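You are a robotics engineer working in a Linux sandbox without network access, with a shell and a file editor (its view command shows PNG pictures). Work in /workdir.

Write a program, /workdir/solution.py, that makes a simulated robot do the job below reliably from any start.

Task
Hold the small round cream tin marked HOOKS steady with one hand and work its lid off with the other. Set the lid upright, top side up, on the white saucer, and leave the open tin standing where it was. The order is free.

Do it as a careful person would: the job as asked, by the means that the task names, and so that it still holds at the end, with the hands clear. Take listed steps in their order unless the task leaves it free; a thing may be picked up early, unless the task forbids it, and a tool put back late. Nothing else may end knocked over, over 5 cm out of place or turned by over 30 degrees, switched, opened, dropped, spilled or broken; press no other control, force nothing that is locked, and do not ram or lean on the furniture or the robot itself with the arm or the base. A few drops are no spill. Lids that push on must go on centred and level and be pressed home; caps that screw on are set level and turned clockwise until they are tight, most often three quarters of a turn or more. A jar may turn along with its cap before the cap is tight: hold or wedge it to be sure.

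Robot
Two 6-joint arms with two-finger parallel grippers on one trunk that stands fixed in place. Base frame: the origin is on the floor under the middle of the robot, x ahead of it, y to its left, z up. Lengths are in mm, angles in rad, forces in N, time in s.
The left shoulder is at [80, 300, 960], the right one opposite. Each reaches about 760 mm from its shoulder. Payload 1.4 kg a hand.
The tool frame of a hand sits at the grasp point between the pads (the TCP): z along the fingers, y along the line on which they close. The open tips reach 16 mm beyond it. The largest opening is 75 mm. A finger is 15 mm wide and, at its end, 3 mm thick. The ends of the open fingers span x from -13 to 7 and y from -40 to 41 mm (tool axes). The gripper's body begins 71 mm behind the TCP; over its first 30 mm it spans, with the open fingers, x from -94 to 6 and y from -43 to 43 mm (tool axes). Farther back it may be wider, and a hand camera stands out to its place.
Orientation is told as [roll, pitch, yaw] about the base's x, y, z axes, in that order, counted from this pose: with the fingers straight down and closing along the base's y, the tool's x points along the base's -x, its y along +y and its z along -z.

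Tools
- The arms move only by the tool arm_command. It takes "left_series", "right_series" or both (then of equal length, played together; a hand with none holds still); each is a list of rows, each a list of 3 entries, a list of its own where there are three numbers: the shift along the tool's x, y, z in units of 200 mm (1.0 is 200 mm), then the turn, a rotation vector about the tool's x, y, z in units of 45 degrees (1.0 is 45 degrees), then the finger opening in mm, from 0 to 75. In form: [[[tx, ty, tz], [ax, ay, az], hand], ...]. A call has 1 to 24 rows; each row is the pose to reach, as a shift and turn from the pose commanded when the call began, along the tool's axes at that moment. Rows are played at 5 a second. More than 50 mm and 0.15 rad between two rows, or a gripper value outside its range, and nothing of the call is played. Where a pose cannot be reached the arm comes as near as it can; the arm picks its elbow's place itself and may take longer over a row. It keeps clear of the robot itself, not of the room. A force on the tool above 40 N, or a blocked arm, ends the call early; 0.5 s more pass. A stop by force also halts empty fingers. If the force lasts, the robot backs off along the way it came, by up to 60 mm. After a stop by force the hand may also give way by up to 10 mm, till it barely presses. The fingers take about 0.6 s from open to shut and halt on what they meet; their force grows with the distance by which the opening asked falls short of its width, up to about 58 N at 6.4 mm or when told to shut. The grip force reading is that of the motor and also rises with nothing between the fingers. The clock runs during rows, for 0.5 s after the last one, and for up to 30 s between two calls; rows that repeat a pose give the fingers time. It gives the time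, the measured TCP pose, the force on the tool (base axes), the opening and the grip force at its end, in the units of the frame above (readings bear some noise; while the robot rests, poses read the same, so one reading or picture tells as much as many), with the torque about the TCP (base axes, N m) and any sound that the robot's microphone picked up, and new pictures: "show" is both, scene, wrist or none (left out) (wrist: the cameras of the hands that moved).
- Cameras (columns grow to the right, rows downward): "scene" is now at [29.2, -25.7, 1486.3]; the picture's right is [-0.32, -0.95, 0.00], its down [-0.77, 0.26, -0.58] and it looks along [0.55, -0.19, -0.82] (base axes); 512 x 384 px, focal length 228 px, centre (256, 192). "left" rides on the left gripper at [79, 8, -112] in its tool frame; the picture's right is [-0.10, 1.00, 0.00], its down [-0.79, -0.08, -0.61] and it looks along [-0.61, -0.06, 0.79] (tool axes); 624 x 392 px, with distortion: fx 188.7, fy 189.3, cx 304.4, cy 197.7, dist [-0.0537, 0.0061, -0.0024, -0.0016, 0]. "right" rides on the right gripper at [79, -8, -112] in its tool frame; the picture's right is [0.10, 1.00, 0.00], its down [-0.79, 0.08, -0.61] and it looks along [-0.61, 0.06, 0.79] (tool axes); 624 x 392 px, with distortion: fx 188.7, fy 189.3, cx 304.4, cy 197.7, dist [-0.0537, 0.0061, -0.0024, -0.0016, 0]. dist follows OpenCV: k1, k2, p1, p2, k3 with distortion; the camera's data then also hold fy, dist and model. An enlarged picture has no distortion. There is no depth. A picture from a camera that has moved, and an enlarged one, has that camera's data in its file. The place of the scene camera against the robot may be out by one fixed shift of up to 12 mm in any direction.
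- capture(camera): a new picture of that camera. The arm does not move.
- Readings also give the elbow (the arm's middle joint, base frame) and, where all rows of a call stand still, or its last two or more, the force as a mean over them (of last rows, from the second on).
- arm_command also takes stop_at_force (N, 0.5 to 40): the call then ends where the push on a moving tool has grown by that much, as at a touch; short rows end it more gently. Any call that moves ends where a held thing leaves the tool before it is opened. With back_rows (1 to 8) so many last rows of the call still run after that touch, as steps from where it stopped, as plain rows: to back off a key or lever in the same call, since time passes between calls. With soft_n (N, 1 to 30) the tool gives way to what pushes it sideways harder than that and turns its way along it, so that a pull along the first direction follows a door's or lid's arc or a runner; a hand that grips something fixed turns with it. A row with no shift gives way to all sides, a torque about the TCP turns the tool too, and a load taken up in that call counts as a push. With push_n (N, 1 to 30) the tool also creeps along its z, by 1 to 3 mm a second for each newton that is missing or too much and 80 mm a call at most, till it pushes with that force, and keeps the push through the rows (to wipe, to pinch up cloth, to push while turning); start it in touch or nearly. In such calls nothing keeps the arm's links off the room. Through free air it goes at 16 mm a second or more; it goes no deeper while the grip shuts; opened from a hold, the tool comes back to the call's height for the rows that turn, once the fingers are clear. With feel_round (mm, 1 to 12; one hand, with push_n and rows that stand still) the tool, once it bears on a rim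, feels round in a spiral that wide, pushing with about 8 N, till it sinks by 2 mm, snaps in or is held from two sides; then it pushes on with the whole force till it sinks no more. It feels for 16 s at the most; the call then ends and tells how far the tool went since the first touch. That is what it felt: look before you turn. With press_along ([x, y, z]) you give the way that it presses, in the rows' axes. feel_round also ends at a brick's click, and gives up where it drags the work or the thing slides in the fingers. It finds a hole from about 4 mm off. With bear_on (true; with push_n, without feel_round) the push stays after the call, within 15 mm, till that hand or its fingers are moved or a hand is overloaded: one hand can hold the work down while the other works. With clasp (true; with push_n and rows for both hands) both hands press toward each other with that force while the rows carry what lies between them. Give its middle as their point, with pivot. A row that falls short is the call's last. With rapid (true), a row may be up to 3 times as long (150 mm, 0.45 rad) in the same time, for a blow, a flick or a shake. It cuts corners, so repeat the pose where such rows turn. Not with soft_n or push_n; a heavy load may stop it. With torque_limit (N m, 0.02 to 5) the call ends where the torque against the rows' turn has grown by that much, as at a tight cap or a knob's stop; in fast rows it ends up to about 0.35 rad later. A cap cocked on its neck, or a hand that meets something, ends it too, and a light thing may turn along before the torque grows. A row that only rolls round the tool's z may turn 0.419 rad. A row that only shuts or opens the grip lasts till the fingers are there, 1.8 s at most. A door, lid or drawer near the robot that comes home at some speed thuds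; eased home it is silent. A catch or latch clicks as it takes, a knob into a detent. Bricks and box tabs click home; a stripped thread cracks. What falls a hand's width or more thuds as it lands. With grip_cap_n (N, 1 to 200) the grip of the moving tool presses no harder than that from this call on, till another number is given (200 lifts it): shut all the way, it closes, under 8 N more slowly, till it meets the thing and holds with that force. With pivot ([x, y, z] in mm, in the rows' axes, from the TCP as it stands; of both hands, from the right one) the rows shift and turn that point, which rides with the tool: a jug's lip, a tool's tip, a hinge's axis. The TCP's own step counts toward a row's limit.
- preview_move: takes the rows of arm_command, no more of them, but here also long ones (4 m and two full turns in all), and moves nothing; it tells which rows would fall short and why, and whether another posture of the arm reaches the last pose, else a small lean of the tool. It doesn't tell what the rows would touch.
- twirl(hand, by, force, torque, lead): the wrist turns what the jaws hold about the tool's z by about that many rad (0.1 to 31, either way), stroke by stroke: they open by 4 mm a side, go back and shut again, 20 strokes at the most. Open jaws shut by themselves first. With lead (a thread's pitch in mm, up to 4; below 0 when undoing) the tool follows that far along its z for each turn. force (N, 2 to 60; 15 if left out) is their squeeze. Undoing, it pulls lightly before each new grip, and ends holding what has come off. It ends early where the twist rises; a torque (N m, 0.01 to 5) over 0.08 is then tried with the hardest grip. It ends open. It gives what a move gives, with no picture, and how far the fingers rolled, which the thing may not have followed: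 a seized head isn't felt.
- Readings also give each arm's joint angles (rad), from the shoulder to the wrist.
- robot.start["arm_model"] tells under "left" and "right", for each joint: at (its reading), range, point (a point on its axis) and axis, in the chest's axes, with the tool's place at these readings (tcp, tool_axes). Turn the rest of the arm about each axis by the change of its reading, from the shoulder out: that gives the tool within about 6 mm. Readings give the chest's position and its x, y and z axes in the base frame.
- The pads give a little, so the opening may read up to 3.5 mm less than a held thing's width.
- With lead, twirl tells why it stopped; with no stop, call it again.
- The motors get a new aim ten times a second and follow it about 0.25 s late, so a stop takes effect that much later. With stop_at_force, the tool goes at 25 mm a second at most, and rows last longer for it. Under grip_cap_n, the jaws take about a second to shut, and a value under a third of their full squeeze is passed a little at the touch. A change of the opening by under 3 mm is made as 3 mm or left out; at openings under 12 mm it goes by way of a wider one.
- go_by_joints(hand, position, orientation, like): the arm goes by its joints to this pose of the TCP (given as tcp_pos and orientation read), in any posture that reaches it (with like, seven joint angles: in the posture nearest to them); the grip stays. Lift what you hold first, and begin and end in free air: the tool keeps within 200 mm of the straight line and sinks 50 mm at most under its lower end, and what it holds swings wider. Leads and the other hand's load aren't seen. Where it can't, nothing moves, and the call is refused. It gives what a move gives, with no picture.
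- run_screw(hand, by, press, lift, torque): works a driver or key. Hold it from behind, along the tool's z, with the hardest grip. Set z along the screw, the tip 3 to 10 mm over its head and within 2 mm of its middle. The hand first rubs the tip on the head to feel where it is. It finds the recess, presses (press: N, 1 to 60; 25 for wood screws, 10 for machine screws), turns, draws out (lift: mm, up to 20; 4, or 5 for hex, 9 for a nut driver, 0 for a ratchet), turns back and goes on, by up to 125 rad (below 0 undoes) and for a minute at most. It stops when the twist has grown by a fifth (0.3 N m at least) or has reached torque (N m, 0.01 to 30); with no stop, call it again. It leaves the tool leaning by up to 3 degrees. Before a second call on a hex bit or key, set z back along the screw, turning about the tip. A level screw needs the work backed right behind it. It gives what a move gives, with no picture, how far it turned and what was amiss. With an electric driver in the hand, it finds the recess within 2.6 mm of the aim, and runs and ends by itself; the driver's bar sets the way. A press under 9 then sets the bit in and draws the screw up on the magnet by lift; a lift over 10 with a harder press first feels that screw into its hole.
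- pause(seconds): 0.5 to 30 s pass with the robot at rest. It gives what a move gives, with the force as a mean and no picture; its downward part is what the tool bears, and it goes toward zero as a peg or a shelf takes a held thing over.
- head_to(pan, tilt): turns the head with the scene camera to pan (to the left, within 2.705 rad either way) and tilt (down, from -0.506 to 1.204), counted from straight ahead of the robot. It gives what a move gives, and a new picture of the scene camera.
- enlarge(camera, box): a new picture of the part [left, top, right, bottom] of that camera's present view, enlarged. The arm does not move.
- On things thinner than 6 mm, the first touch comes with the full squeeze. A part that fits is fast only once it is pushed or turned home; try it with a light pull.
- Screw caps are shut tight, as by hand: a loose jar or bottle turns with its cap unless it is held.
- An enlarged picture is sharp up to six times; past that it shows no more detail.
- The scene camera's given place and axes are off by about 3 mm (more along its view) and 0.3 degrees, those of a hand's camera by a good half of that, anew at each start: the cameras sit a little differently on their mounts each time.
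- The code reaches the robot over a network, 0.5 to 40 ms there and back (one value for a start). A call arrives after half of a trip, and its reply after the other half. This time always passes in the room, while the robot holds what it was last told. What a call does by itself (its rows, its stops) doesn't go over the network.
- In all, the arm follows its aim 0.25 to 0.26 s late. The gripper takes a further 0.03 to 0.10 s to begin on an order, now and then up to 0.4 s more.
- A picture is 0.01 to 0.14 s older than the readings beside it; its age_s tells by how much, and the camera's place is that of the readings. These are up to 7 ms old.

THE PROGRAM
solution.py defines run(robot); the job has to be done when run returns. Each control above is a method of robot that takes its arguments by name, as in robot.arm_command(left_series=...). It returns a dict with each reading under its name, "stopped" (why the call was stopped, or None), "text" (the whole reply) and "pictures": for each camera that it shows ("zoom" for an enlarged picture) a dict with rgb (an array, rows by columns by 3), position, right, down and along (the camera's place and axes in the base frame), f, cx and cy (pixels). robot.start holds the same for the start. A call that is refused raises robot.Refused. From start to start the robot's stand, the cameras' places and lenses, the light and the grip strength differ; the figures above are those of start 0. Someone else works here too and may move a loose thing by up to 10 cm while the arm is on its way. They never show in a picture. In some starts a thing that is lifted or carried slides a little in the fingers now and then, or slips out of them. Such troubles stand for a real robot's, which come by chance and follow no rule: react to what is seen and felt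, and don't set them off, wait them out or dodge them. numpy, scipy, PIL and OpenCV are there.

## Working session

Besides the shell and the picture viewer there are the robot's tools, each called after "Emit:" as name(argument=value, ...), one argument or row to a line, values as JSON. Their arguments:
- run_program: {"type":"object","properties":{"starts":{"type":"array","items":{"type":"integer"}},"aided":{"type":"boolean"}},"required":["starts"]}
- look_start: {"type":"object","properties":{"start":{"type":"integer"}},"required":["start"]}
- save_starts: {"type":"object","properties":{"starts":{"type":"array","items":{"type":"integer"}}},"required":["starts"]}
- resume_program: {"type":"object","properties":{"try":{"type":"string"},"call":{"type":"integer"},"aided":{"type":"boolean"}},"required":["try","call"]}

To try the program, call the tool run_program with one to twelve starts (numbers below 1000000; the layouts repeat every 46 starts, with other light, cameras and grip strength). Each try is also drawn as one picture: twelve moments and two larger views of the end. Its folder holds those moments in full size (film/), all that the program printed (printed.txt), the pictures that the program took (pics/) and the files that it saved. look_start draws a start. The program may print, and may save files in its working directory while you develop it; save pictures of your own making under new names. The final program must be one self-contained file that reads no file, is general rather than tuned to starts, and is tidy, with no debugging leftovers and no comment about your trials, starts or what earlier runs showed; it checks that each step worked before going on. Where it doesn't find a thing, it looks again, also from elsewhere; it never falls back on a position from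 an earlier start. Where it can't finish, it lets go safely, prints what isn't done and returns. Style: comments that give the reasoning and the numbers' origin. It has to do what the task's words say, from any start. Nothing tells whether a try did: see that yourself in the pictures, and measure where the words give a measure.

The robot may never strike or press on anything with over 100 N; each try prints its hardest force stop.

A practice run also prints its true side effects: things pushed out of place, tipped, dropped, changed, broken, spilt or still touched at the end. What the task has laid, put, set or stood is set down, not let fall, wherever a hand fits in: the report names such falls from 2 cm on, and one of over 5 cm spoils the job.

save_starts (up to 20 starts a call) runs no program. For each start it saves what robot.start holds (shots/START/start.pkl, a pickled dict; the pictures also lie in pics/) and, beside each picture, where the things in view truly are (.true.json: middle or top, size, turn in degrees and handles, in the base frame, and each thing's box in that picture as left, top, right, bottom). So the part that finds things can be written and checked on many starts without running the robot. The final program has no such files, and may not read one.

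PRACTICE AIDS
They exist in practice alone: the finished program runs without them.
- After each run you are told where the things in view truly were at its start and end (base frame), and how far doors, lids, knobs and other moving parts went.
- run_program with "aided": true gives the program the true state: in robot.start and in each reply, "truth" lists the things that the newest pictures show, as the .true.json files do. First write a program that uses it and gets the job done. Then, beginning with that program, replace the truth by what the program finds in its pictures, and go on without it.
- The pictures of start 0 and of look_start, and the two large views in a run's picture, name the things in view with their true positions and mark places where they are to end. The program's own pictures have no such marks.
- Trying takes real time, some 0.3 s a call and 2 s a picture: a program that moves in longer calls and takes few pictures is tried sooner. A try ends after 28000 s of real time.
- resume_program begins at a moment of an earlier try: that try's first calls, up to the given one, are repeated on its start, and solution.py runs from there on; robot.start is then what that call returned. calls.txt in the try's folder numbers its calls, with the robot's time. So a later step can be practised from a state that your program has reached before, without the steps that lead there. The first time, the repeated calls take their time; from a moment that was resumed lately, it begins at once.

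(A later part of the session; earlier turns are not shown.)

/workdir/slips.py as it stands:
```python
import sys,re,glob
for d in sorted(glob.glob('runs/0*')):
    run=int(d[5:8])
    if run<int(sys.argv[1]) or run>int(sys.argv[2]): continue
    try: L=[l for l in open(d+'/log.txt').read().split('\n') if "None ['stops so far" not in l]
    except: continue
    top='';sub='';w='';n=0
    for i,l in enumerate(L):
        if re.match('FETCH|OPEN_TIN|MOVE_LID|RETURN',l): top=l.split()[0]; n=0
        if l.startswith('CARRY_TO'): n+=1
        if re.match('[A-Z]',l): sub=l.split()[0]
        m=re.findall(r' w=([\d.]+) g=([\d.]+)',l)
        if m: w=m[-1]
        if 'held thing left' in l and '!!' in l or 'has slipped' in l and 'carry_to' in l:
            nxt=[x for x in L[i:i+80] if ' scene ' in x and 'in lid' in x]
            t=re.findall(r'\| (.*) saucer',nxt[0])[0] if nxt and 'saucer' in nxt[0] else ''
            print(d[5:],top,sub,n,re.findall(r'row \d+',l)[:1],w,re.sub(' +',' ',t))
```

```bash
cd /workdir && cat dbg.py && echo ------- && cat expI.py && cat lg.sh
```

```text
# ---- debugging hooks
import pickle, traceback
np.set_printoptions(precision=1,suppress=True,linewidth=200)
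LOG=open('log.txt','w'); SHOTS=[]; STATE={}
def L(*a): print(*a,file=LOG); LOG.flush()
NAMES={v:k for k,v in list(globals().items()) if k in('CLOSED_TIN','OPEN_TIN','LID','TIN_TOP','SAUCER')}
class Spy:
    def __init__(s,r): s.r=r; s.start=r.start; s.Refused=r.Refused; s.n=0
    def __getattr__(s,k):
        def f(**kw):
            r=getattr(s.r,k)(**kw); s.n+=1; STATE['n']=s.n
            if 'time' in r: STATE['t']=r['time']
            if k=='enlarge': STATE['truth']=r.get('truth')
            x=[l for l in r['text'].split('\n') if not l.startswith(('stops so far','left_','right_','chest','head pan','time:','left joints','right joints'))]
            if k in('arm_command','go_by_joints') and (x or r['stopped']): L('   !!',s.n,STATE.get('t'),r['stopped'],x)
            return r
        return f
def tru():
    return ' '.join(f"{t['name'][-6:]}{np.array(t['centre'])}y{t['yaw']:.0f}t{t['tilt']}" for t in STATE.get('truth') or [] if 'tin' in t['name'] or 'saucer' in t['name'])
def st(r,h):
    p,R=r.pose(h); c,Rc=r.aim[h]
    return f"{h[0]} p={p} p-aim={p-c} rot={np.degrees(turn_vector(R@Rc.T))} F={np.array(r.reading[h+'_contact_force'])} w={r.width(h)} g={r.reading[h+'_grasp_force']}"
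def wrap(o,name,after,before=None):
    f=o[name] if isinstance(o,dict) else getattr(o,name)
    def g(*a,**k):
        n=STATE.get('n',0)
        if before: before(*a,**k)
        try: r=f(*a,**k)
        except Setback as e: L('   xx',name,e); raise
        STATE['dn']=STATE.get('n',0)-n; after(r,*a,**k); return r
    if isinstance(o,dict): o[name]=g
    else: setattr(o,name,g)
def keep(r,pic,shape,guess,lean):
    SHOTS.append(dict(name=NAMES[shape],pic=pic,guess=tuple(guess),seen=tuple(r[0]),share=r[1],truth=STATE.get('truth'),t=STATE.get('t'),n=STATE['n'],search=STATE.get('search')))
    STATE['fit']=f"#{len(SHOTS)-1} {NAMES[shape]} {r[0].foot} ax{np.degrees(r[0].axis[:2])} q={r[1]:.2f}"
def keeps(r,pic,shape,near,half,lean,by_colour,avoid=None):
    q=STATE.get('search')
    if q and q['pic'] is pic and q['score']>r[1]: return
    STATE['search']=dict(pic=pic,near=tuple(near),half=half,score=r[1],lean=lean); STATE['fit']=f"{NAMES[shape]} {r[0].foot}"
    if r[1]<(.45 if by_colour else .37) and (shape is not OPEN_TIN or pic['position'][2]<1300): keep((r[0],0),pic,shape,near,0)
wrap(globals(),'refine',keep); wrap(globals(),'search',keeps)
wrap(Rig,'look',lambda r,s,cam,*a,**k: L('  look',STATE['n'],cam,STATE.get('fit'),f"sc={STATE['search']['score']:.2f}",(GEO(s,cam,r) if cam!='scene' else '') if r else 'NONE','|',tru()))
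wrap(Rig,'go',lambda r,s,h,p,R,*a,**k: L('  go',STATE['n'],STATE['t'],f"n={STATE['dn']} err={p-s.pose(h)[0]} {np.degrees(turn_vector(R@s.pose(h)[1].T))}",st(s,h)))
wrap(Rig,'jump',lambda r,s,h,*a: L('  jump',STATE['n'],st(s,h)))
wrap(Rig,'set_jaws',lambda r,s,h,*a: L('  jaws',STATE['n'],a,st(s,h)))
wrap(Rig,'calibrate',lambda r,s,h: L('calib',h,s.camera_error[h]))
def mv(r,s,goals,*a,**k):
    if STATE.get('v'): L('    mv',STATE['n'],' | '.join(st(s,h) for h in goals))
wrap(Rig,'move',mv)
def GEO(rig,h,thing):
    p,R=rig.pose(h); t=p+R@([6,0,16] if R[2,0]>0 else [-5,0,16]); f,a=thing; u=unit(R[:,2]-a*(R[:,2]@a))
    return f's={(f-t)@u:.1f} side={(f-t)@np.cross(a,u):.1f} h={(t-f)@a:.1f} th={-np.degrees(np.arcsin(R[:,2]@a)):.1f} roll={np.degrees(np.arcsin(R[:,1]@a)):.1f} w={rig.width(h)}'
wrap(Job,'take',lambda r,s,*a: L('  held',r[0].hand,f'az={r[0].azimuth:.0f}',GEO(s.rig,r[0].hand,r[1])))
for nm in ('take','set_down','pull_lid','release','lay_lid','carry_to','park','let_go','lower','fetch_tin','open_tin','move_lid','return_tin','rock'):
    def b(*a,nm=nm,**k): L(nm.upper(),STATE.get('n'),STATE.get('t'),[round(float(x.azimuth)) for x in a[1:] if isinstance(x,Stance)]); STATE['v']=nm in('pull_lid','lower')
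    def af(r,s,*a,nm=nm,**k):
        STATE['v']=False
        if nm=='pull_lid': print('pull',STATE['dn'],s.rig.width('right'),s.rig.reading['right_grasp_force'])
        if nm=='rock': print('rock',s.rig.width(a[0]))
    wrap(Job,nm,af,b)
def sq(r,s,st_):
    h=st_.hand; L('  SQ',h,NAMES[st_.grip.shape],r,s.rig.width(h))
    if r<st_.grip.least or abs(r-(st_.grip.best or r))>=.75: print('regrip',h,NAMES[st_.grip.shape],s.rig.width(h),STATE['dn'])
wrap(Job,'squeeze',sq)
wrap(globals(),'label_azimuth',lambda r,p,t,a: L('  label',r,a))
wrap(Job,'close_in',lambda r,s,st_,*a: L('  CLOSE',f'az={st_.azimuth:.1f} n={STATE["dn"]}',GEO(s.rig,st_.hand,r)))
_run=run
def run(robot):
    try: _run(Spy(robot))
    except Exception as e: L(traceback.format_exc()); print('EXC',repr(e))
    finally: pickle.dump(SHOTS,open('shots.pkl','wb'))
-------
# forced drops of the lid: over the tin, or around the saucer's rim
class Done(BaseException): pass
_ll=Job.lay_lid; _ct=Job.carry_to; DROPS=[0]; TIN=[None]
def drop(s,st_,pl,above):
    _ct(s,st_,pl,above,18)
    s.rig.set_jaws(st_.hand,OPEN); s.rig.set_jaws(st_.hand,55); L('DROP')
    s.rig.robot.enlarge(camera='right',box=[0,0,624,392]); print('dropped',np.round(pl.foot[:2]),tru().replace('  ',' ')[:62]); 
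    raise Setback('drop')
def plan(s): return PLANS[int(round(abs(s.rig.robot.start['right_tcp_pos'][2])*10))%len(PLANS)]
def ct(s,st_,pl,above,step):
    if above==LID_SEAT+24:
        t=pl.foot-85*heading(HOLDER.azimuth); TIN[0]=Seen(t,pl.axis)
        k,d=plan(s)[0]
        if k=='t': DROPS[0]+=1; drop(s,st_,Seen(t+d*heading(80),pl.axis),above)
    return _ct(s,st_,pl,above,step)
Job.carry_to=ct
def ll(s,h,sa):
    if DROPS[0]>=len(plan(s)): 
        _ll(s,h,sa); print('laid',tru()); raise Done
    k,d=plan(s)[DROPS[0]]; DROPS[0]+=1
    if k=='t': drop(s,PULLER._replace(grip=PINCH_LID),Seen(TIN[0].foot+d*heading(80),TIN[0].axis),LID_SEAT+24)
    st_=s.stance_for(PINCH_LID,sa,[h]); u=unit((np.array([535,-65,0])-sa.foot)*[1,1,0])
    drop(s,st_,Seen(sa.foot+d*u,sa.axis),48)
Job.lay_lid=ll
_r2=run
def run(robot):
    try: _r2(robot)
    except Done: pass
PLANS=[[('t',d)] for d in (8,16,24,-8,-22,-32,-44,-56)]
#!/bin/bash
# short view of a log: lg.sh RUN [from] [to]
sed -n "${2:-1},${3:-9999}p" runs/$1/log.txt | grep -v "look [0-9]* scene\|^  jump\|^PARK" | sed -e 's/ saucer\[[^]]*\]y-*[0-9]*t[0-9]*//' -e 's/p=\[[^]]*\] p-aim/pa/' -e 's/rot=\[[^]]*\] //' -e 's/CLOSED_TIN/CT/' -e 's/  */ /g' | cut -c1-${W:-230}
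```

```bash
cd /workdir && sed -n 332,430p sol.py; cat sol.py dbg.py expI.py > solution.py
```

```text
    def move(self, goals, step=30.0, hold=0, **options):
        legs = {}
        for hand, (position, axes) in goals.items():
            start, start_axes = self.aim[hand]
            legs[hand] = start, start_axes, position - start, turn_vector(axes @ start_axes.T)
        count = max(max(np.linalg.norm(leg[2]) / step, np.linalg.norm(leg[3]) / min(0.1, step / 200)) for leg in legs.values())
        shares = np.r_[np.linspace(0, 1, int(count) + 2)[1:], np.ones(hold)]
        for first in range(0, len(shares), 24):
            series = {}
            for hand, (start, start_axes, shift, swing) in legs.items():
                base, base_axes = self.aim[hand]
                poses = [(start + t * shift, turn(t * swing) @ start_axes) for t in shares[first:first + 24]]
                series[hand + '_series'] = [[(base_axes.T @ (p - base) / 200).tolist(),
                                             (turn_vector(base_axes.T @ r) / (np.pi / 4)).tolist(),
                                             self.opening[hand]] for p, r in poses]
                self.aim[hand] = poses[-1]
            self.reading = self.robot.arm_command(**series, **options)
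            if self.reading['stopped'] or 'out of reach' in self.reading['text']:
                self.aim.update({hand: self.pose(hand) for hand in goals})
                raise Setback(f"a move ended early ({self.reading['stopped'] or 'out of reach'})")

    def insist(self, hand, pose, *args, **options):
        for _ in range(3):
            try:
                return self.move({hand: pose}, *args, **options)
            except Setback:
                pass

    def set_jaws(self, hand, opening, force=200):
        self.opening[hand] = opening
        self.insist(hand, self.aim[hand], hold=5, grip_cap_n=force)

    def nudge(self, hand, position, axes):
        (now, now_axes), (aim, aim_axes) = self.pose(hand), self.aim[hand]
        jacobian = self.kinematics(hand, self.joints(hand))[2]
        missing = np.linalg.solve(jacobian, np.r_[position - now, turn_vector(axes @ now_axes.T)])
        lead = np.linalg.solve(jacobian, np.r_[aim - now, turn_vector(aim_axes @ now_axes.T)])
        matters = np.abs(missing) * np.maximum(np.linalg.norm(jacobian[:3], axis=0), 100) > 0.5
        stuck = matters & (np.sign(missing) * lead < 0.5 * FRICTION)
        change = jacobian @ (missing + np.where(stuck, np.sign(missing) * 0.7 * FRICTION, lead))
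        self.move({hand: (now + change[:3], turn(change[3:]) @ now_axes)})

    def go(self, hand, position, axes, step=12.0, tolerance=4.0):
        self.move({hand: (position, axes)}, step)
        for _ in range(5):
            now, now_axes = self.pose(hand)
            arrived = np.linalg.norm(np.r_[position - now, 50 * turn_vector(axes @ now_axes.T)]) < tolerance
            if arrived or self.bears_down(hand):
                break
            self.nudge(hand, position, axes)

    def strain(self, rises, rest):
        goals = {}
        for hand, rise in rises.items():
            (now, now_axes), (aim, aim_axes) = self.pose(hand), self.aim[hand]
            drift = (rest[hand][0] - now) * [1, 1, 0]
            goals[hand] = aim + 0.8 * drift + rise * UP, turn(0.8 * turn_vector(rest[hand][1] @ now_axes.T)) @ aim_axes
        self.move(goals, 8)

    def jump(self, hand, position, axes):
        orientation = Rotation.from_matrix(axes @ np.diag([-1.0, 1, -1])).as_euler('xyz')
        stopped = self.robot.go_by_joints(hand=hand, position=position.tolist(), orientation=orientation.tolist(),
                                          like=self.joints(hand).tolist())['stopped']
        self.reading = self.robot.pause(seconds=1.0)
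        self.aim[hand] = self.pose(hand) if stopped else (position, axes)
        if stopped:
            raise Setback(f'a move ended early ({stopped})')

    def turn_head(self, pan):
        self.reading = self.robot.head_to(pan=pan, tilt=0.8)
        self.head = self.reading['pictures']['scene']

    def view(self, camera):
        if camera not in HANDS:
            return self.head
        position, axes = self.pose(camera)
        view = dict(self.mount[camera])
        view.update({key: axes @ view[key] for key in ('position', 'right', 'down', 'along')})
        view['position'] = view['position'] + position
        return view

    def picture(self, camera, middle, half):
        view = self.view(camera)
        corners = middle + np.stack(np.meshgrid(*[(-1, 1)] * 3), -1).reshape(-1, 3) * half
        corners += np.maximum(20 - (corners - view['position']) @ view['along'], 0)[:, None] * view['along']
        size = np.array(view['rgb'].shape[1::-1])
        uv = np.clip(project(view, corners), 0, size)
        span = size * max((np.ptp(uv, axis=0) / size).max(), 1 / 6)
        corner = np.clip((uv.min(0) + uv.max(0) - span) / 2, 0, size - span)
        box = np.r_[corner, corner + span].astype(int).tolist()
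        picture = self.robot.enlarge(camera=camera, box=box)['pictures']['zoom']
        if camera in HANDS:
            picture['position'] = picture['position'] - self.pose(camera)[1] @ self.camera_error[camera]
        return picture

    def calibrate(self, hand):
        position, axes = self.pose(hand)
        picture = self.picture(hand, position + axes @ [-5, 0, 8], np.abs(axes) @ [12, 46, 12])
```

Emit:
run_program(
  starts=[8,11,14,3,6,13,16,19],
  aided=true,
)

```text
start 8: the program ran to its end; ended at 172 s after 185 calls; force stops 0; side effects: none; picture: runs/051_start8/film.png
truly, at the start (base frame, mm): tin middle [670.0, -50.0, 886.0], turned -90.0 degrees; pink-rimmed saucer middle [630.0, -250.0, 868.0], turned -90.0 degrees; tin lid middle [670.0, -50.0, 908.0], turned -90.0 degrees; marker pen middle [780.0, -360.0, 869.0], turned -82.0 degrees; contents card middle [805.0, -220.0, 860.0], turned -90.0 degrees; rabbit figurine middle [809.0, 421.0, 910.0], turned 160.0 degrees; wrapped bundle middle [830.0, 300.0, 888.0], turned -80.0 degrees
truly, at the end (base frame, mm): tin middle [540.0, 11.0, 886.0], turned -71.0 degrees; pink-rimmed saucer middle [630.0, -250.0, 868.0], turned -90.0 degrees; rabbit figurine middle [809.0, 421.0, 910.0], turned 160.0 degrees; teacup middle [811.0, 531.0, 891.0], turned 110.0 degrees; teacup middle [819.0, 629.0, 891.0], turned -70.0 degrees; wrapped bundle middle [830.0, 300.0, 888.0], turned -80.0 degrees; marker pen middle [780.0, -360.0, 869.0], turned -82.0 degrees
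truly, parts that move: label dial turns from 0 (shut) to 180 (open) degrees: 0 at the start, 0 to 0 on the way, 0 at the end; label printer print key slides from 0 (shut) to 3 (open) mm: -0 at the start, -0 to -0 on the way, -0 at the end; parcel scale tare key slides from 0 (shut) to 3 (open) mm: -0 at the start, -0 to -0 on the way, -0 at the end
pull 6 71.4 49.2
dropped [538.  29.] tin[538. 13. 886.]y-71t0 in lid[547. 27. 921.]y-71t8 saucer[ 6
setback: drop
setback: it found no way there; nothing moved
setback: it found no way there; nothing moved
setback: it found no way there; nothing moved
setback: it found no way there; nothing moved
setback: it found no way there; nothing moved
not done, or not seen to be done: set the lid on the saucer, put the tin back

start 11: the program ran to its end; ended at 191 s after 210 calls; force stops 0; side effects: tin/cap is still touched; picture: runs/051_start11/film.png
truly, at the start (base frame, mm): tin middle [670.0, -50.0, 886.0], turned -90.0 degrees; pink-rimmed saucer middle [630.0, -250.0, 868.0], turned -90.0 degrees; tin lid middle [670.0, -50.0, 908.0], turned -90.0 degrees; marker pen middle [780.0, -360.0, 869.0], turned -82.0 degrees; contents card middle [805.0, -220.0, 860.0], turned -90.0 degrees; rabbit figurine middle [809.0, 421.0, 910.0], turned 160.0 degrees; wrapped bundle middle [830.0, 300.0, 888.0], turned -80.0 degrees
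truly, at the end (base frame, mm): tin middle [541.0, 21.0, 886.0], turned -69.0 degrees; tin lid middle [467.0, 466.0, 1011.0], turned -120.0 degrees; pink-rimmed saucer middle [630.0, -250.0, 868.0], turned -90.0 degrees; rabbit figurine middle [809.0, 421.0, 910.0], turned 160.0 degrees; rubber stamp middle [790.0, -70.0, 898.0], turned -90.0 degrees; teacup middle [811.0, 531.0, 891.0], turned 110.0 degrees; contents card middle [805.0, -220.0, 860.0], turned -90.0 degrees; teacup middle [819.0, 629.0, 891.0], turned -70.0 degrees; wrapped bundle middle [830.0, 300.0, 888.0], turned -80.0 degrees; marker pen middle [780.0, -360.0, 869.0], turned -82.0 degrees; ink pad middle [875.0, -80.0, 866.0], turned -90.0 degrees
truly, parts that move: parcel scale tare key slides from 0 (shut) to 3 (open) mm: -0 at the start, -0 to -0 on the way, -0 at the end; label dial turns from 0 (shut) to 180 (open) degrees: 0 at the start, 0 to 0 on the way, 0 at the end; label printer print key slides from 0 (shut) to 3 (open) mm: -0 at the start, -0 to -0 on the way, -0 at the end
pull 5 71.4 47.7
dropped [538.  37.] tin[542. 24. 886.]y-68t0 in lid[543. 42. 919.]y-59t1 saucer[ 6
setback: drop
setback: the right camera does not see the lid where it should be
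setback: the right camera does not see the lid where it should be
setback: the right camera does not see the lid where it should be
setback: the right camera does not see the lid where it should be
setback: the right camera does not see the lid where it should be
not done, or not seen to be done: set the lid on the saucer, put the tin back

start 14: the program ran to its end; ended at 176 s after 191 calls; force stops 0; side effects: none; picture: runs/051_start14/film.png
truly, at the start (base frame, mm): tin middle [670.0, -50.0, 886.0], turned -90.0 degrees; pink-rimmed saucer middle [630.0, -250.0, 868.0], turned -90.0 degrees; tin lid middle [670.0, -50.0, 908.0], turned -90.0 degrees; marker pen middle [780.0, -360.0, 869.0], turned -82.0 degrees; contents card middle [805.0, -220.0, 860.0], turned -90.0 degrees; rabbit figurine middle [809.0, 421.0, 910.0], turned 160.0 degrees; wrapped bundle middle [830.0, 300.0, 888.0], turned -80.0 degrees
truly, at the end (base frame, mm): tin middle [538.0, 26.0, 886.0], turned -71.0 degrees; rabbit figurine middle [809.0, 421.0, 910.0], turned 160.0 degrees; teacup middle [811.0, 531.0, 891.0], turned 110.0 degrees; pink-rimmed saucer middle [630.0, -250.0, 868.0], turned -90.0 degrees; teacup middle [819.0, 629.0, 891.0], turned -70.0 degrees; wrapped bundle middle [830.0, 300.0, 888.0], turned -80.0 degrees; marker pen middle [780.0, -360.0, 869.0], turned -82.0 degrees; tin lid middle [537.0, 38.0, 913.0], turned -81.0 degrees
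truly, parts that move: parcel scale tare key slides from 0 (shut) to 3 (open) mm: -0 at the start, -0 to -0 on the way, -0 at the end; label dial turns from 0 (shut) to 180 (open) degrees: 0 at the start, 0 to 0 on the way, 0 at the end; label printer print key slides from 0 (shut) to 3 (open) mm: -0 at the start, -0 to -0 on the way, -0 at the end
pull 7 71.1 42.9
dropped [542.  46.] tin[537. 27. 887.]y-71t2 in lid[537. 47. 921.]y-74t17 saucer[ 
setback: drop
setback: it found no way there; nothing moved
setback: it found no way there; nothing moved
setback: it found no way there; nothing moved
setback: it found no way there; nothing moved
setback: it found no way there; nothing moved
not done, or not seen to be done: set the lid on the saucer, put the tin back

start 3: the program ran to its end; ended at 175 s after 183 calls; force stops 0; side effects: none; picture: runs/051_start3/film.png
truly, at the start (base frame, mm): tin middle [670.0, 0.0, 886.0], turned -90.0 degrees; pink-rimmed saucer middle [630.0, -200.0, 868.0], turned -90.0 degrees; marker pen middle [780.0, -310.0, 869.0], turned -82.0 degrees; tin lid middle [670.0, 0.0, 908.0], turned -90.0 degrees; contents card middle [805.0, -170.0, 860.0], turned -90.0 degrees; wrapped bundle middle [830.0, 350.0, 888.0], turned -80.0 degrees; rabbit figurine middle [809.0, 471.0, 910.0], turned 160.0 degrees
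truly, at the end (base frame, mm): tin middle [534.0, 53.0, 886.0], turned -72.0 degrees; tin lid middle [616.0, -200.0, 876.0], turned -128.0 degrees; pink-rimmed saucer middle [630.0, -200.0, 868.0], turned -89.0 degrees; marker pen middle [780.0, -310.0, 869.0], turned -82.0 degrees; contents card middle [805.0, -170.0, 860.0], turned -90.0 degrees; rubber stamp middle [790.0, -20.0, 898.0], turned -90.0 degrees; rabbit figurine middle [809.0, 471.0, 910.0], turned 160.0 degrees; teacup middle [811.0, 581.0, 891.0], turned 110.0 degrees; wrapped bundle middle [830.0, 350.0, 888.0], turned -80.0 degrees; packing tape roll middle [890.0, -320.0, 884.0], turned -90.0 degrees; teacup middle [819.0, 679.0, 891.0], turned -70.0 degrees; ink pad middle [875.0, -30.0, 866.0], turned -90.0 degrees; hardware pouch middle [850.0, -468.0, 865.0]
truly, parts that move: parcel scale tare key slides from 0 (shut) to 3 (open) mm: -0 at the start, -0 to -0 on the way, -0 at the end; label dial turns from 0 (shut) to 180 (open) degrees: 0 at the start, 0 to 0 on the way, 0 at the end; label printer print key slides from 0 (shut) to 3 (open) mm: -0 at the start, -0 to -0 on the way, -0 at the end
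pull 6 71.4 37.2
dropped [530.  11.] tin[532. 18. 886.]y-69t0 in lid[522. 14. 914.]y-68t13 saucer[ 
setback: drop
rock 71.8
laid tin[534.  53. 886.]y-72t0 in lid[ 621. -208.  924.]y-133t7 saucer[ 630. -200.  868.]y-90t0

start 6: the program ran to its end; ended at 207 s after 209 calls; force stops 0; side effects: none; picture: runs/051_start6/film.png
truly, at the start (base frame, mm): tin middle [670.0, 0.0, 886.0], turned -90.0 degrees; pink-rimmed saucer middle [630.0, -200.0, 868.0], turned -90.0 degrees; marker pen middle [780.0, -310.0, 869.0], turned -82.0 degrees; tin lid middle [670.0, 0.0, 908.0], turned -90.0 degrees; contents card middle [805.0, -170.0, 860.0], turned -90.0 degrees; wrapped bundle middle [830.0, 350.0, 888.0], turned -80.0 degrees; rabbit figurine middle [809.0, 471.0, 910.0], turned 160.0 degrees
truly, at the end (base frame, mm): tin middle [541.0, 9.0, 886.0], turned -69.0 degrees; tin lid middle [629.0, -203.0, 874.0], turned -138.0 degrees; pink-rimmed saucer middle [630.0, -200.0, 868.0], turned -91.0 degrees; marker pen middle [780.0, -310.0, 869.0], turned -82.0 degrees; contents card middle [805.0, -170.0, 860.0], turned -90.0 degrees; rubber stamp middle [790.0, -20.0, 898.0], turned -90.0 degrees; rabbit figurine middle [809.0, 471.0, 910.0], turned 160.0 degrees; teacup middle [811.0, 581.0, 891.0], turned 110.0 degrees; packing tape roll middle [890.0, -320.0, 884.0], turned -90.0 degrees; wrapped bundle middle [830.0, 350.0, 888.0], turned -80.0 degrees; ink pad middle [875.0, -30.0, 866.0], turned -90.0 degrees; teacup middle [819.0, 679.0, 891.0], turned -70.0 degrees; hardware pouch middle [850.0, -468.0, 865.0]
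truly, parts that move: label dial turns from 0 (shut) to 180 (open) degrees: 0 at the start, 0 to 0 on the way, 0 at the end; label printer print key slides from 0 (shut) to 3 (open) mm: -0 at the start, -0 to -0 on the way, -0 at the end; parcel scale tare key slides from 0 (shut) to 3 (open) mm: -0 at the start, -0 to -0 on the way, -0 at the end; label printer switch turns from 0 (shut) to 50 (open) degrees: -0 at the start, -0 to -0 on the way, -0 at the end
regrip right CLOSED_TIN 73.1 3
pull 7 69.7 38.9
dropped [537.   0.] tin[539.  9. 887.]y-70t0 in lid[541. -1. 915.]y-71t13 saucer[ 
setback: drop
rock 73.1
laid tin[541.   9. 886.]y-69t0 in lid[ 644. -202.  905.]y-137t6 saucer[ 630. -200.  868.]y-90t0

start 13: the program ran to its end; ended at 242 s after 249 calls; force stops 0; side effects: none; picture: runs/051_start13/film.png
truly, at the start (base frame, mm): tin middle [670.0, -100.0, 886.0], turned -90.0 degrees; pink-rimmed saucer middle [630.0, -300.0, 868.0], turned -90.0 degrees; tin lid middle [670.0, -100.0, 908.0], turned -90.0 degrees; marker pen middle [780.0, -410.0, 869.0], turned -82.0 degrees; contents card middle [805.0, -270.0, 860.0], turned -90.0 degrees; rabbit figurine middle [809.0, 371.0, 910.0], turned 160.0 degrees; rubber stamp middle [790.0, -120.0, 898.0], turned -90.0 degrees; wrapped bundle middle [830.0, 250.0, 888.0], turned -80.0 degrees
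truly, at the end (base frame, mm): tin middle [533.0, 8.0, 886.0], turned -70.0 degrees; tin lid middle [621.0, -303.0, 876.0], turned 35.0 degrees; pink-rimmed saucer middle [630.0, -300.0, 868.0], turned -90.0 degrees; marker pen middle [780.0, -410.0, 869.0], turned -82.0 degrees; contents card middle [805.0, -270.0, 860.0], turned -90.0 degrees; rubber stamp middle [790.0, -120.0, 898.0], turned -90.0 degrees; teacup middle [811.0, 481.0, 891.0], turned 110.0 degrees; rabbit figurine middle [809.0, 371.0, 910.0], turned 160.0 degrees; teacup middle [819.0, 579.0, 891.0], turned -70.0 degrees; packing tape roll middle [890.0, -420.0, 884.0], turned -90.0 degrees; ink pad middle [875.0, -130.0, 866.0], turned -90.0 degrees; wrapped bundle middle [830.0, 250.0, 888.0], turned -80.0 degrees; hardware pouch middle [850.0, -568.0, 865.0]
truly, parts that move: parcel scale tare key slides from 0 (shut) to 3 (open) mm: -0 at the start, -0 to -0 on the way, -0 at the end; label dial turns from 0 (shut) to 180 (open) degrees: 0 at the start, 0 to 0 on the way, 0 at the end; label printer print key slides from 0 (shut) to 3 (open) mm: -0 at the start, -0 to -0 on the way, -0 at the end; label printer switch turns from 0 (shut) to 50 (open) degrees: -0 at the start, -0 to -0 on the way, -0 at the end
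pull 4 72.4 51.0
dropped [530.  -8.] tin[534. 12. 887.]y-71t1 in lid[527. -15. 923.]y-70t10 saucer[
setback: drop
pull 4 71.9 50.1
dropped [529. -14.] 
setback: drop
laid tin[533.   8. 886.]y-70t0 in lid[ 639. -307.  908.]y35t179 saucer[ 630. -300.  868.]y-90t0

start 16: the program ran to its end; ended at 175 s after 181 calls; force stops 0; side effects: none; picture: runs/051_start16/film.png
truly, at the start (base frame, mm): tin middle [670.0, -100.0, 886.0], turned -90.0 degrees; pink-rimmed saucer middle [630.0, -300.0, 868.0], turned -90.0 degrees; tin lid middle [670.0, -100.0, 908.0], turned -90.0 degrees; marker pen middle [780.0, -410.0, 869.0], turned -82.0 degrees; contents card middle [805.0, -270.0, 860.0], turned -90.0 degrees; rabbit figurine middle [809.0, 371.0, 910.0], turned 160.0 degrees; rubber stamp middle [790.0, -120.0, 898.0], turned -90.0 degrees; wrapped bundle middle [830.0, 250.0, 888.0], turned -80.0 degrees
truly, at the end (base frame, mm): tin middle [541.0, 11.0, 886.0], turned -70.0 degrees; tin lid middle [627.0, -301.0, 875.0], turned 13.0 degrees; pink-rimmed saucer middle [630.0, -300.0, 868.0], turned -90.0 degrees; marker pen middle [780.0, -410.0, 869.0], turned -82.0 degrees; contents card middle [805.0, -270.0, 860.0], turned -90.0 degrees; rubber stamp middle [790.0, -120.0, 898.0], turned -90.0 degrees; teacup middle [811.0, 481.0, 891.0], turned 110.0 degrees; rabbit figurine middle [809.0, 371.0, 910.0], turned 160.0 degrees; teacup middle [819.0, 579.0, 891.0], turned -70.0 degrees; packing tape roll middle [890.0, -420.0, 884.0], turned -90.0 degrees; ink pad middle [875.0, -130.0, 866.0], turned -90.0 degrees; wrapped bundle middle [830.0, 250.0, 888.0], turned -80.0 degrees; hardware pouch middle [850.0, -568.0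, 865.0]
truly, parts that move: parcel scale tare key slides from 0 (shut) to 3 (open) mm: -0 at the start, -0 to -0 on the way, -0 at the end; label dial turns from 0 (shut) to 180 (open) degrees: 0 at the start, 0 to 0 on the way, 0 at the end; label printer print key slides from 0 (shut) to 3 (open) mm: -0 at the start, -0 to -0 on the way, -0 at the end; label printer switch turns from 0 (shut) to 50 (open) degrees: -0 at the start, -0 to -0 on the way, -0 at the end
pull 6 72.0 54.3
dropped [530. -21.] tin[541. 10. 887.]y-71t1 in lid[516. -82. 866.]y40t180 saucer[
setback: drop
laid tin[541.  11. 886.]y-70t0 in lid[ 646. -305.  901.]y13t174 saucer[ 630. -300.  868.]y-90t0

start 19: the program ran to its end; ended at 218 s after 251 calls; force stops 0; side effects: none; picture: runs/051_start19/film.png
truly, at the start (base frame, mm): tin middle [670.0, -100.0, 886.0], turned -90.0 degrees; pink-rimmed saucer middle [630.0, -300.0, 868.0], turned -90.0 degrees; tin lid middle [670.0, -100.0, 908.0], turned -90.0 degrees; marker pen middle [780.0, -410.0, 869.0], turned -82.0 degrees; contents card middle [805.0, -270.0, 860.0], turned -90.0 degrees; rabbit figurine middle [809.0, 371.0, 910.0], turned 160.0 degrees; rubber stamp middle [790.0, -120.0, 898.0], turned -90.0 degrees; wrapped bundle middle [830.0, 250.0, 888.0], turned -80.0 degrees
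truly, at the end (base frame, mm): tin middle [530.0, 21.0, 886.0], turned -74.0 degrees; tin lid middle [521.0, -15.0, 898.0], turned -50.0 degrees; pink-rimmed saucer middle [630.0, -300.0, 868.0], turned -90.0 degrees; teacup middle [811.0, 481.0, 891.0], turned 110.0 degrees; rabbit figurine middle [809.0, 371.0, 910.0], turned 160.0 degrees; teacup middle [819.0, 579.0, 891.0], turned -70.0 degrees; rubber stamp middle [790.0, -120.0, 898.0], turned -90.0 degrees; contents card middle [805.0, -270.0, 860.0], turned -90.0 degrees; wrapped bundle middle [830.0, 250.0, 888.0], turned -80.0 degrees
truly, parts that move: parcel scale tare key slides from 0 (shut) to 3 (open) mm: -0 at the start, -0 to -0 on the way, -0 at the end; label dial turns from 0 (shut) to 180 (open) degrees: 0 at the start, 0 to 0 on the way, 0 at the end; label printer print key slides from 0 (shut) to 3 (open) mm: -0 at the start, -0 to -0 on the way, -0 at the end
pull 4 71.6 46.0
dropped [523. -33.] tin[530. 20. 888.]y-74t0 in lid[520. -15. 898.]y-49t64 saucer[
setback: drop
setback: the right camera does not see the lid where it should be
setback: the tin, its lid or the saucer is not to be seen
setback: the right camera does not see the lid where it should be
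setback: the right camera does not see the lid where it should be
setback: the right camera does not see the lid where it should be
not done, or not seen to be done: set the lid on the saucer, put the tin back
```

```bash
cd /workdir && for s in 8 14 11; do echo == $s; n=$(grep -n DROP runs/051_start$s/log.txt | head -1 | cut -d: -f1); sed -n "$n,\$p" runs/051_start$s/log.txt | sed -e 's/ saucer\[[^]]*\]y-*[0-9]*t[0-9]*//' -e 's/p=\[[^]]*\] p-aim/pa/' -e 's/rot=\[[^]]*\] //' -e 's/  */ /g' | cut -c1-200 | head -16; done; python3 slips.py 20 52 2>&1 | tail -30
```

```text
== 8
DROP
 xx open_tin drop
LET_GO 103 97.0 []
RELEASE 103 97.0 []
 jaws 105 (75.0,) r pa=[ 0.3 -0.3 0.4] F=[-1.2 -0.1 -1.2] w=75.0 g=0.0
LOWER 107 102.5 []
 mv 108 l pa=[0.2 1.6 3.3] F=[-6.1 0.8 0.9] w=64.7 g=51.1
 mv 109 l pa=[0.7 1. 7.3] F=[1.8 1. 1.2] w=64.7 g=51.1
 mv 110 l pa=[ 2.2 0.3 11.2] F=[1.8 0.7 3.8] w=64.7 g=51.5
 mv 111 l pa=[ 3.7 -0.2 15. ] F=[ 4.3 -0.7 5.1] w=64.7 g=50.8
 mv 112 l pa=[ 5.2 -1.1 19. ] F=[ 2.7 -0.3 6. ] w=64.7 g=51.2
 mv 113 l pa=[ 6.6 -1.5 23.1] F=[-2. 0.5 5.5] w=64.7 g=51.8
 mv 114 l pa=[ 8.1 -2.1 26.9] F=[-0.8 -0.2 7.1] w=64.7 g=51.1
RELEASE 114 107.6 []
 jaws 116 (75.0,) l pa=[1.3 0.4 1.5] F=[-0.1 0.8 0. ] w=74.8 g=0.1
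PARK 118 113.7 []
== 14
DROP
 xx open_tin drop
LET_GO 109 100.4 []
RELEASE 109 100.4 []
 jaws 111 (75.0,) r pa=[ 2.2 -2. 0.1] F=[-0.6 0.2 0.9] w=75.0 g=0.1
LOWER 113 106.8 []
 mv 114 l pa=[1.6 3. 4.9] F=[4.7 1.1 2.3] w=65.2 g=49.7
 mv 115 l pa=[1.4 2.5 8.5] F=[5. 1.4 3. ] w=65.2 g=48.9
 mv 116 l pa=[ 1.5 2.2 12.2] F=[-8.8 1.3 2.1] w=65.2 g=49.0
 mv 117 l pa=[ 1.6 1.9 16.2] F=[-1.8 1.9 4.7] w=65.2 g=49.0
 mv 118 l pa=[ 1.5 1.7 20.1] F=[-1. 2. 6.3] w=65.2 g=49.0
 mv 119 l pa=[ 1.5 1.4 24. ] F=[-2.6 1.2 7.7] w=65.2 g=49.1
 mv 120 l pa=[ 1.8 1.3 28.2] F=[-0.6 1.7 8.7] w=65.2 g=49.2
RELEASE 120 111.9 []
 jaws 122 (75.0,) l pa=[-0.1 1. 0.9] F=[3. 0.2 0.7] w=75.0 g=0.1
PARK 124 117.9 []
== 11
DROP
 xx open_tin drop
LET_GO 103 94.8 []
RELEASE 103 94.8 []
 jaws 105 (75.0,) r pa=[0.8 0.1 0.5] F=[1.8 0.6 0.4] w=75.1 g=0.1
LOWER 107 100.5 []
 mv 108 l pa=[3.3 3.3 4. ] F=[6.4 1.3 1.5] w=64.4 g=50.6
 mv 109 l pa=[3.7 2.6 7.9] F=[6.7 0.2 2.4] w=64.4 g=51.1
 mv 110 l pa=[ 4. 1.8 11.7] F=[-1.4 2.5 2.7] w=64.4 g=51.5
 mv 111 l pa=[ 4.4 1.1 15.7] F=[7.3 0.5 4. ] w=64.4 g=50.8
 mv 112 l pa=[ 4.5 -0.1 19.2] F=[-2.2 0.9 2.4] w=64.4 g=51.3
 mv 113 l pa=[ 4.7 -1.1 23. ] F=[-1.8 2.3 3.5] w=64.4 g=50.5
 mv 114 l pa=[ 4.9 -2.1 26.7] F=[-5.3 2.2 4.5] w=64.4 g=50.9
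RELEASE 114 105.5 []
 jaws 116 (75.0,) l pa=[0.8 0.8 1.8] F=[0.5 1. 0.9] w=75.1 g=0.1
PARK 118 112.0 []
032_start32 OPEN_TIN CARRY_TO 1 ['row 6'] ('69.7', '49.0') tin[538. -56. 886.]y-73t0
034_start35 MOVE_LID TAKE 0 ['row 4'] ('75.1', '0.0') tin[526. 16. 886.]y-74t0
034_start36 MOVE_LID TAKE 0 ['row 4'] ('75.1', '0.1') tin[531. 17. 886.]y-72t0
034_start36 MOVE_LID TAKE 0 ['row 2'] ('69.9', '8.7') tin[531. 17. 886.]y-72t0
034_start36 MOVE_LID TAKE 0 ['row 2'] ('71.3', '7.6') 
034_start39 MOVE_LID TAKE 0 ['row 2'] ('69.3', '7.9') tin[536. 18. 886.]y-74t0
034_start39 MOVE_LID CARRY_TO 2 ['row 6'] ('73.4', '20.6') tin[536. 18. 886.]y-74t0
034_start39 MOVE_LID TAKE 0 ['row 3'] ('72.2', '3.6') tin[536. 18. 886.]y-74t0
034_start40 MOVE_LID TAKE 0 ['row 2'] ('72.4', '8.0') tin[536. 8. 886.]y-70t0
034_start40 MOVE_LID TAKE 0 ['row 2'] ('70.7', '9.6') 
034_start40 MOVE_LID TAKE 0 ['row 4'] ('74.8', '0.0') 
034_start40 MOVE_LID TAKE 0 ['row 2'] ('69.2', '11.6') 
035_start46 OPEN_TIN PULL_LID 0 ['row 1'] ('69.1', '27.0') 
035_start46 OPEN_TIN PULL_LID 0 ['row 2'] ('69.0', '25.6') 
035_start46 OPEN_TIN PULL_LID 0 ['row 1'] ('69.0', '25.5') 
035_start46 OPEN_TIN PULL_LID 0 ['row 1'] ('69.1', '26.2') 
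035_start46 OPEN_TIN CARRY_TO 1 ['row 6'] ('72.5', '55.8') 
035_start47 OPEN_TIN CARRY_TO 1 ['row 5'] ('69.6', '30.9') tin[535. 15. 886.]y-72t0
035_start48 RETURN_TIN CARRY_TO 2 ['row 12'] ('65.0', '21.6') tin[638. -37. 886.]y-86t0 in lid[ 627. -250. 874.]y-134t0
037_start46   0 ['row 2']  
039_start46   0 ['row 2']  
040_start46   0 ['row 2']  
050_start10 MOVE_LID TAKE 0 ['row 3'] ('73.0', '5.0') tin[537. 17. 886.]y-71t0
050_start10 MOVE_LID TAKE 0 ['row 3'] ('70.2', '9.9') tin[537. 17. 886.]y-71t0
050_start4 MOVE_LID TAKE 0 ['row 2'] ('71.4', '12.9') tin[674. -98. 886.]y-90t0
050_start4 MOVE_LID TAKE 0 ['row 3'] ('73.3', '7.4') tin[674. -98. 886.]y-90t0
050_start4 MOVE_LID CARRY_TO 2 ['row 1'] ('73.3', '21.1') tin[674. -98. 886.]y-90t0
050_start4 MOVE_LID CARRY_TO 2 ['row 4'] ('71.4', '20.2') tin[674. -98. 886.]y-90t0
050_start7 MOVE_LID CARRY_TO 2 ['row 4'] ('72.4', '25.0') tin[535. 12. 886.]y-73t0
051_start13 OPEN_TIN LOWER 1 ['row 1'] ('73.0', '51.2') 
```

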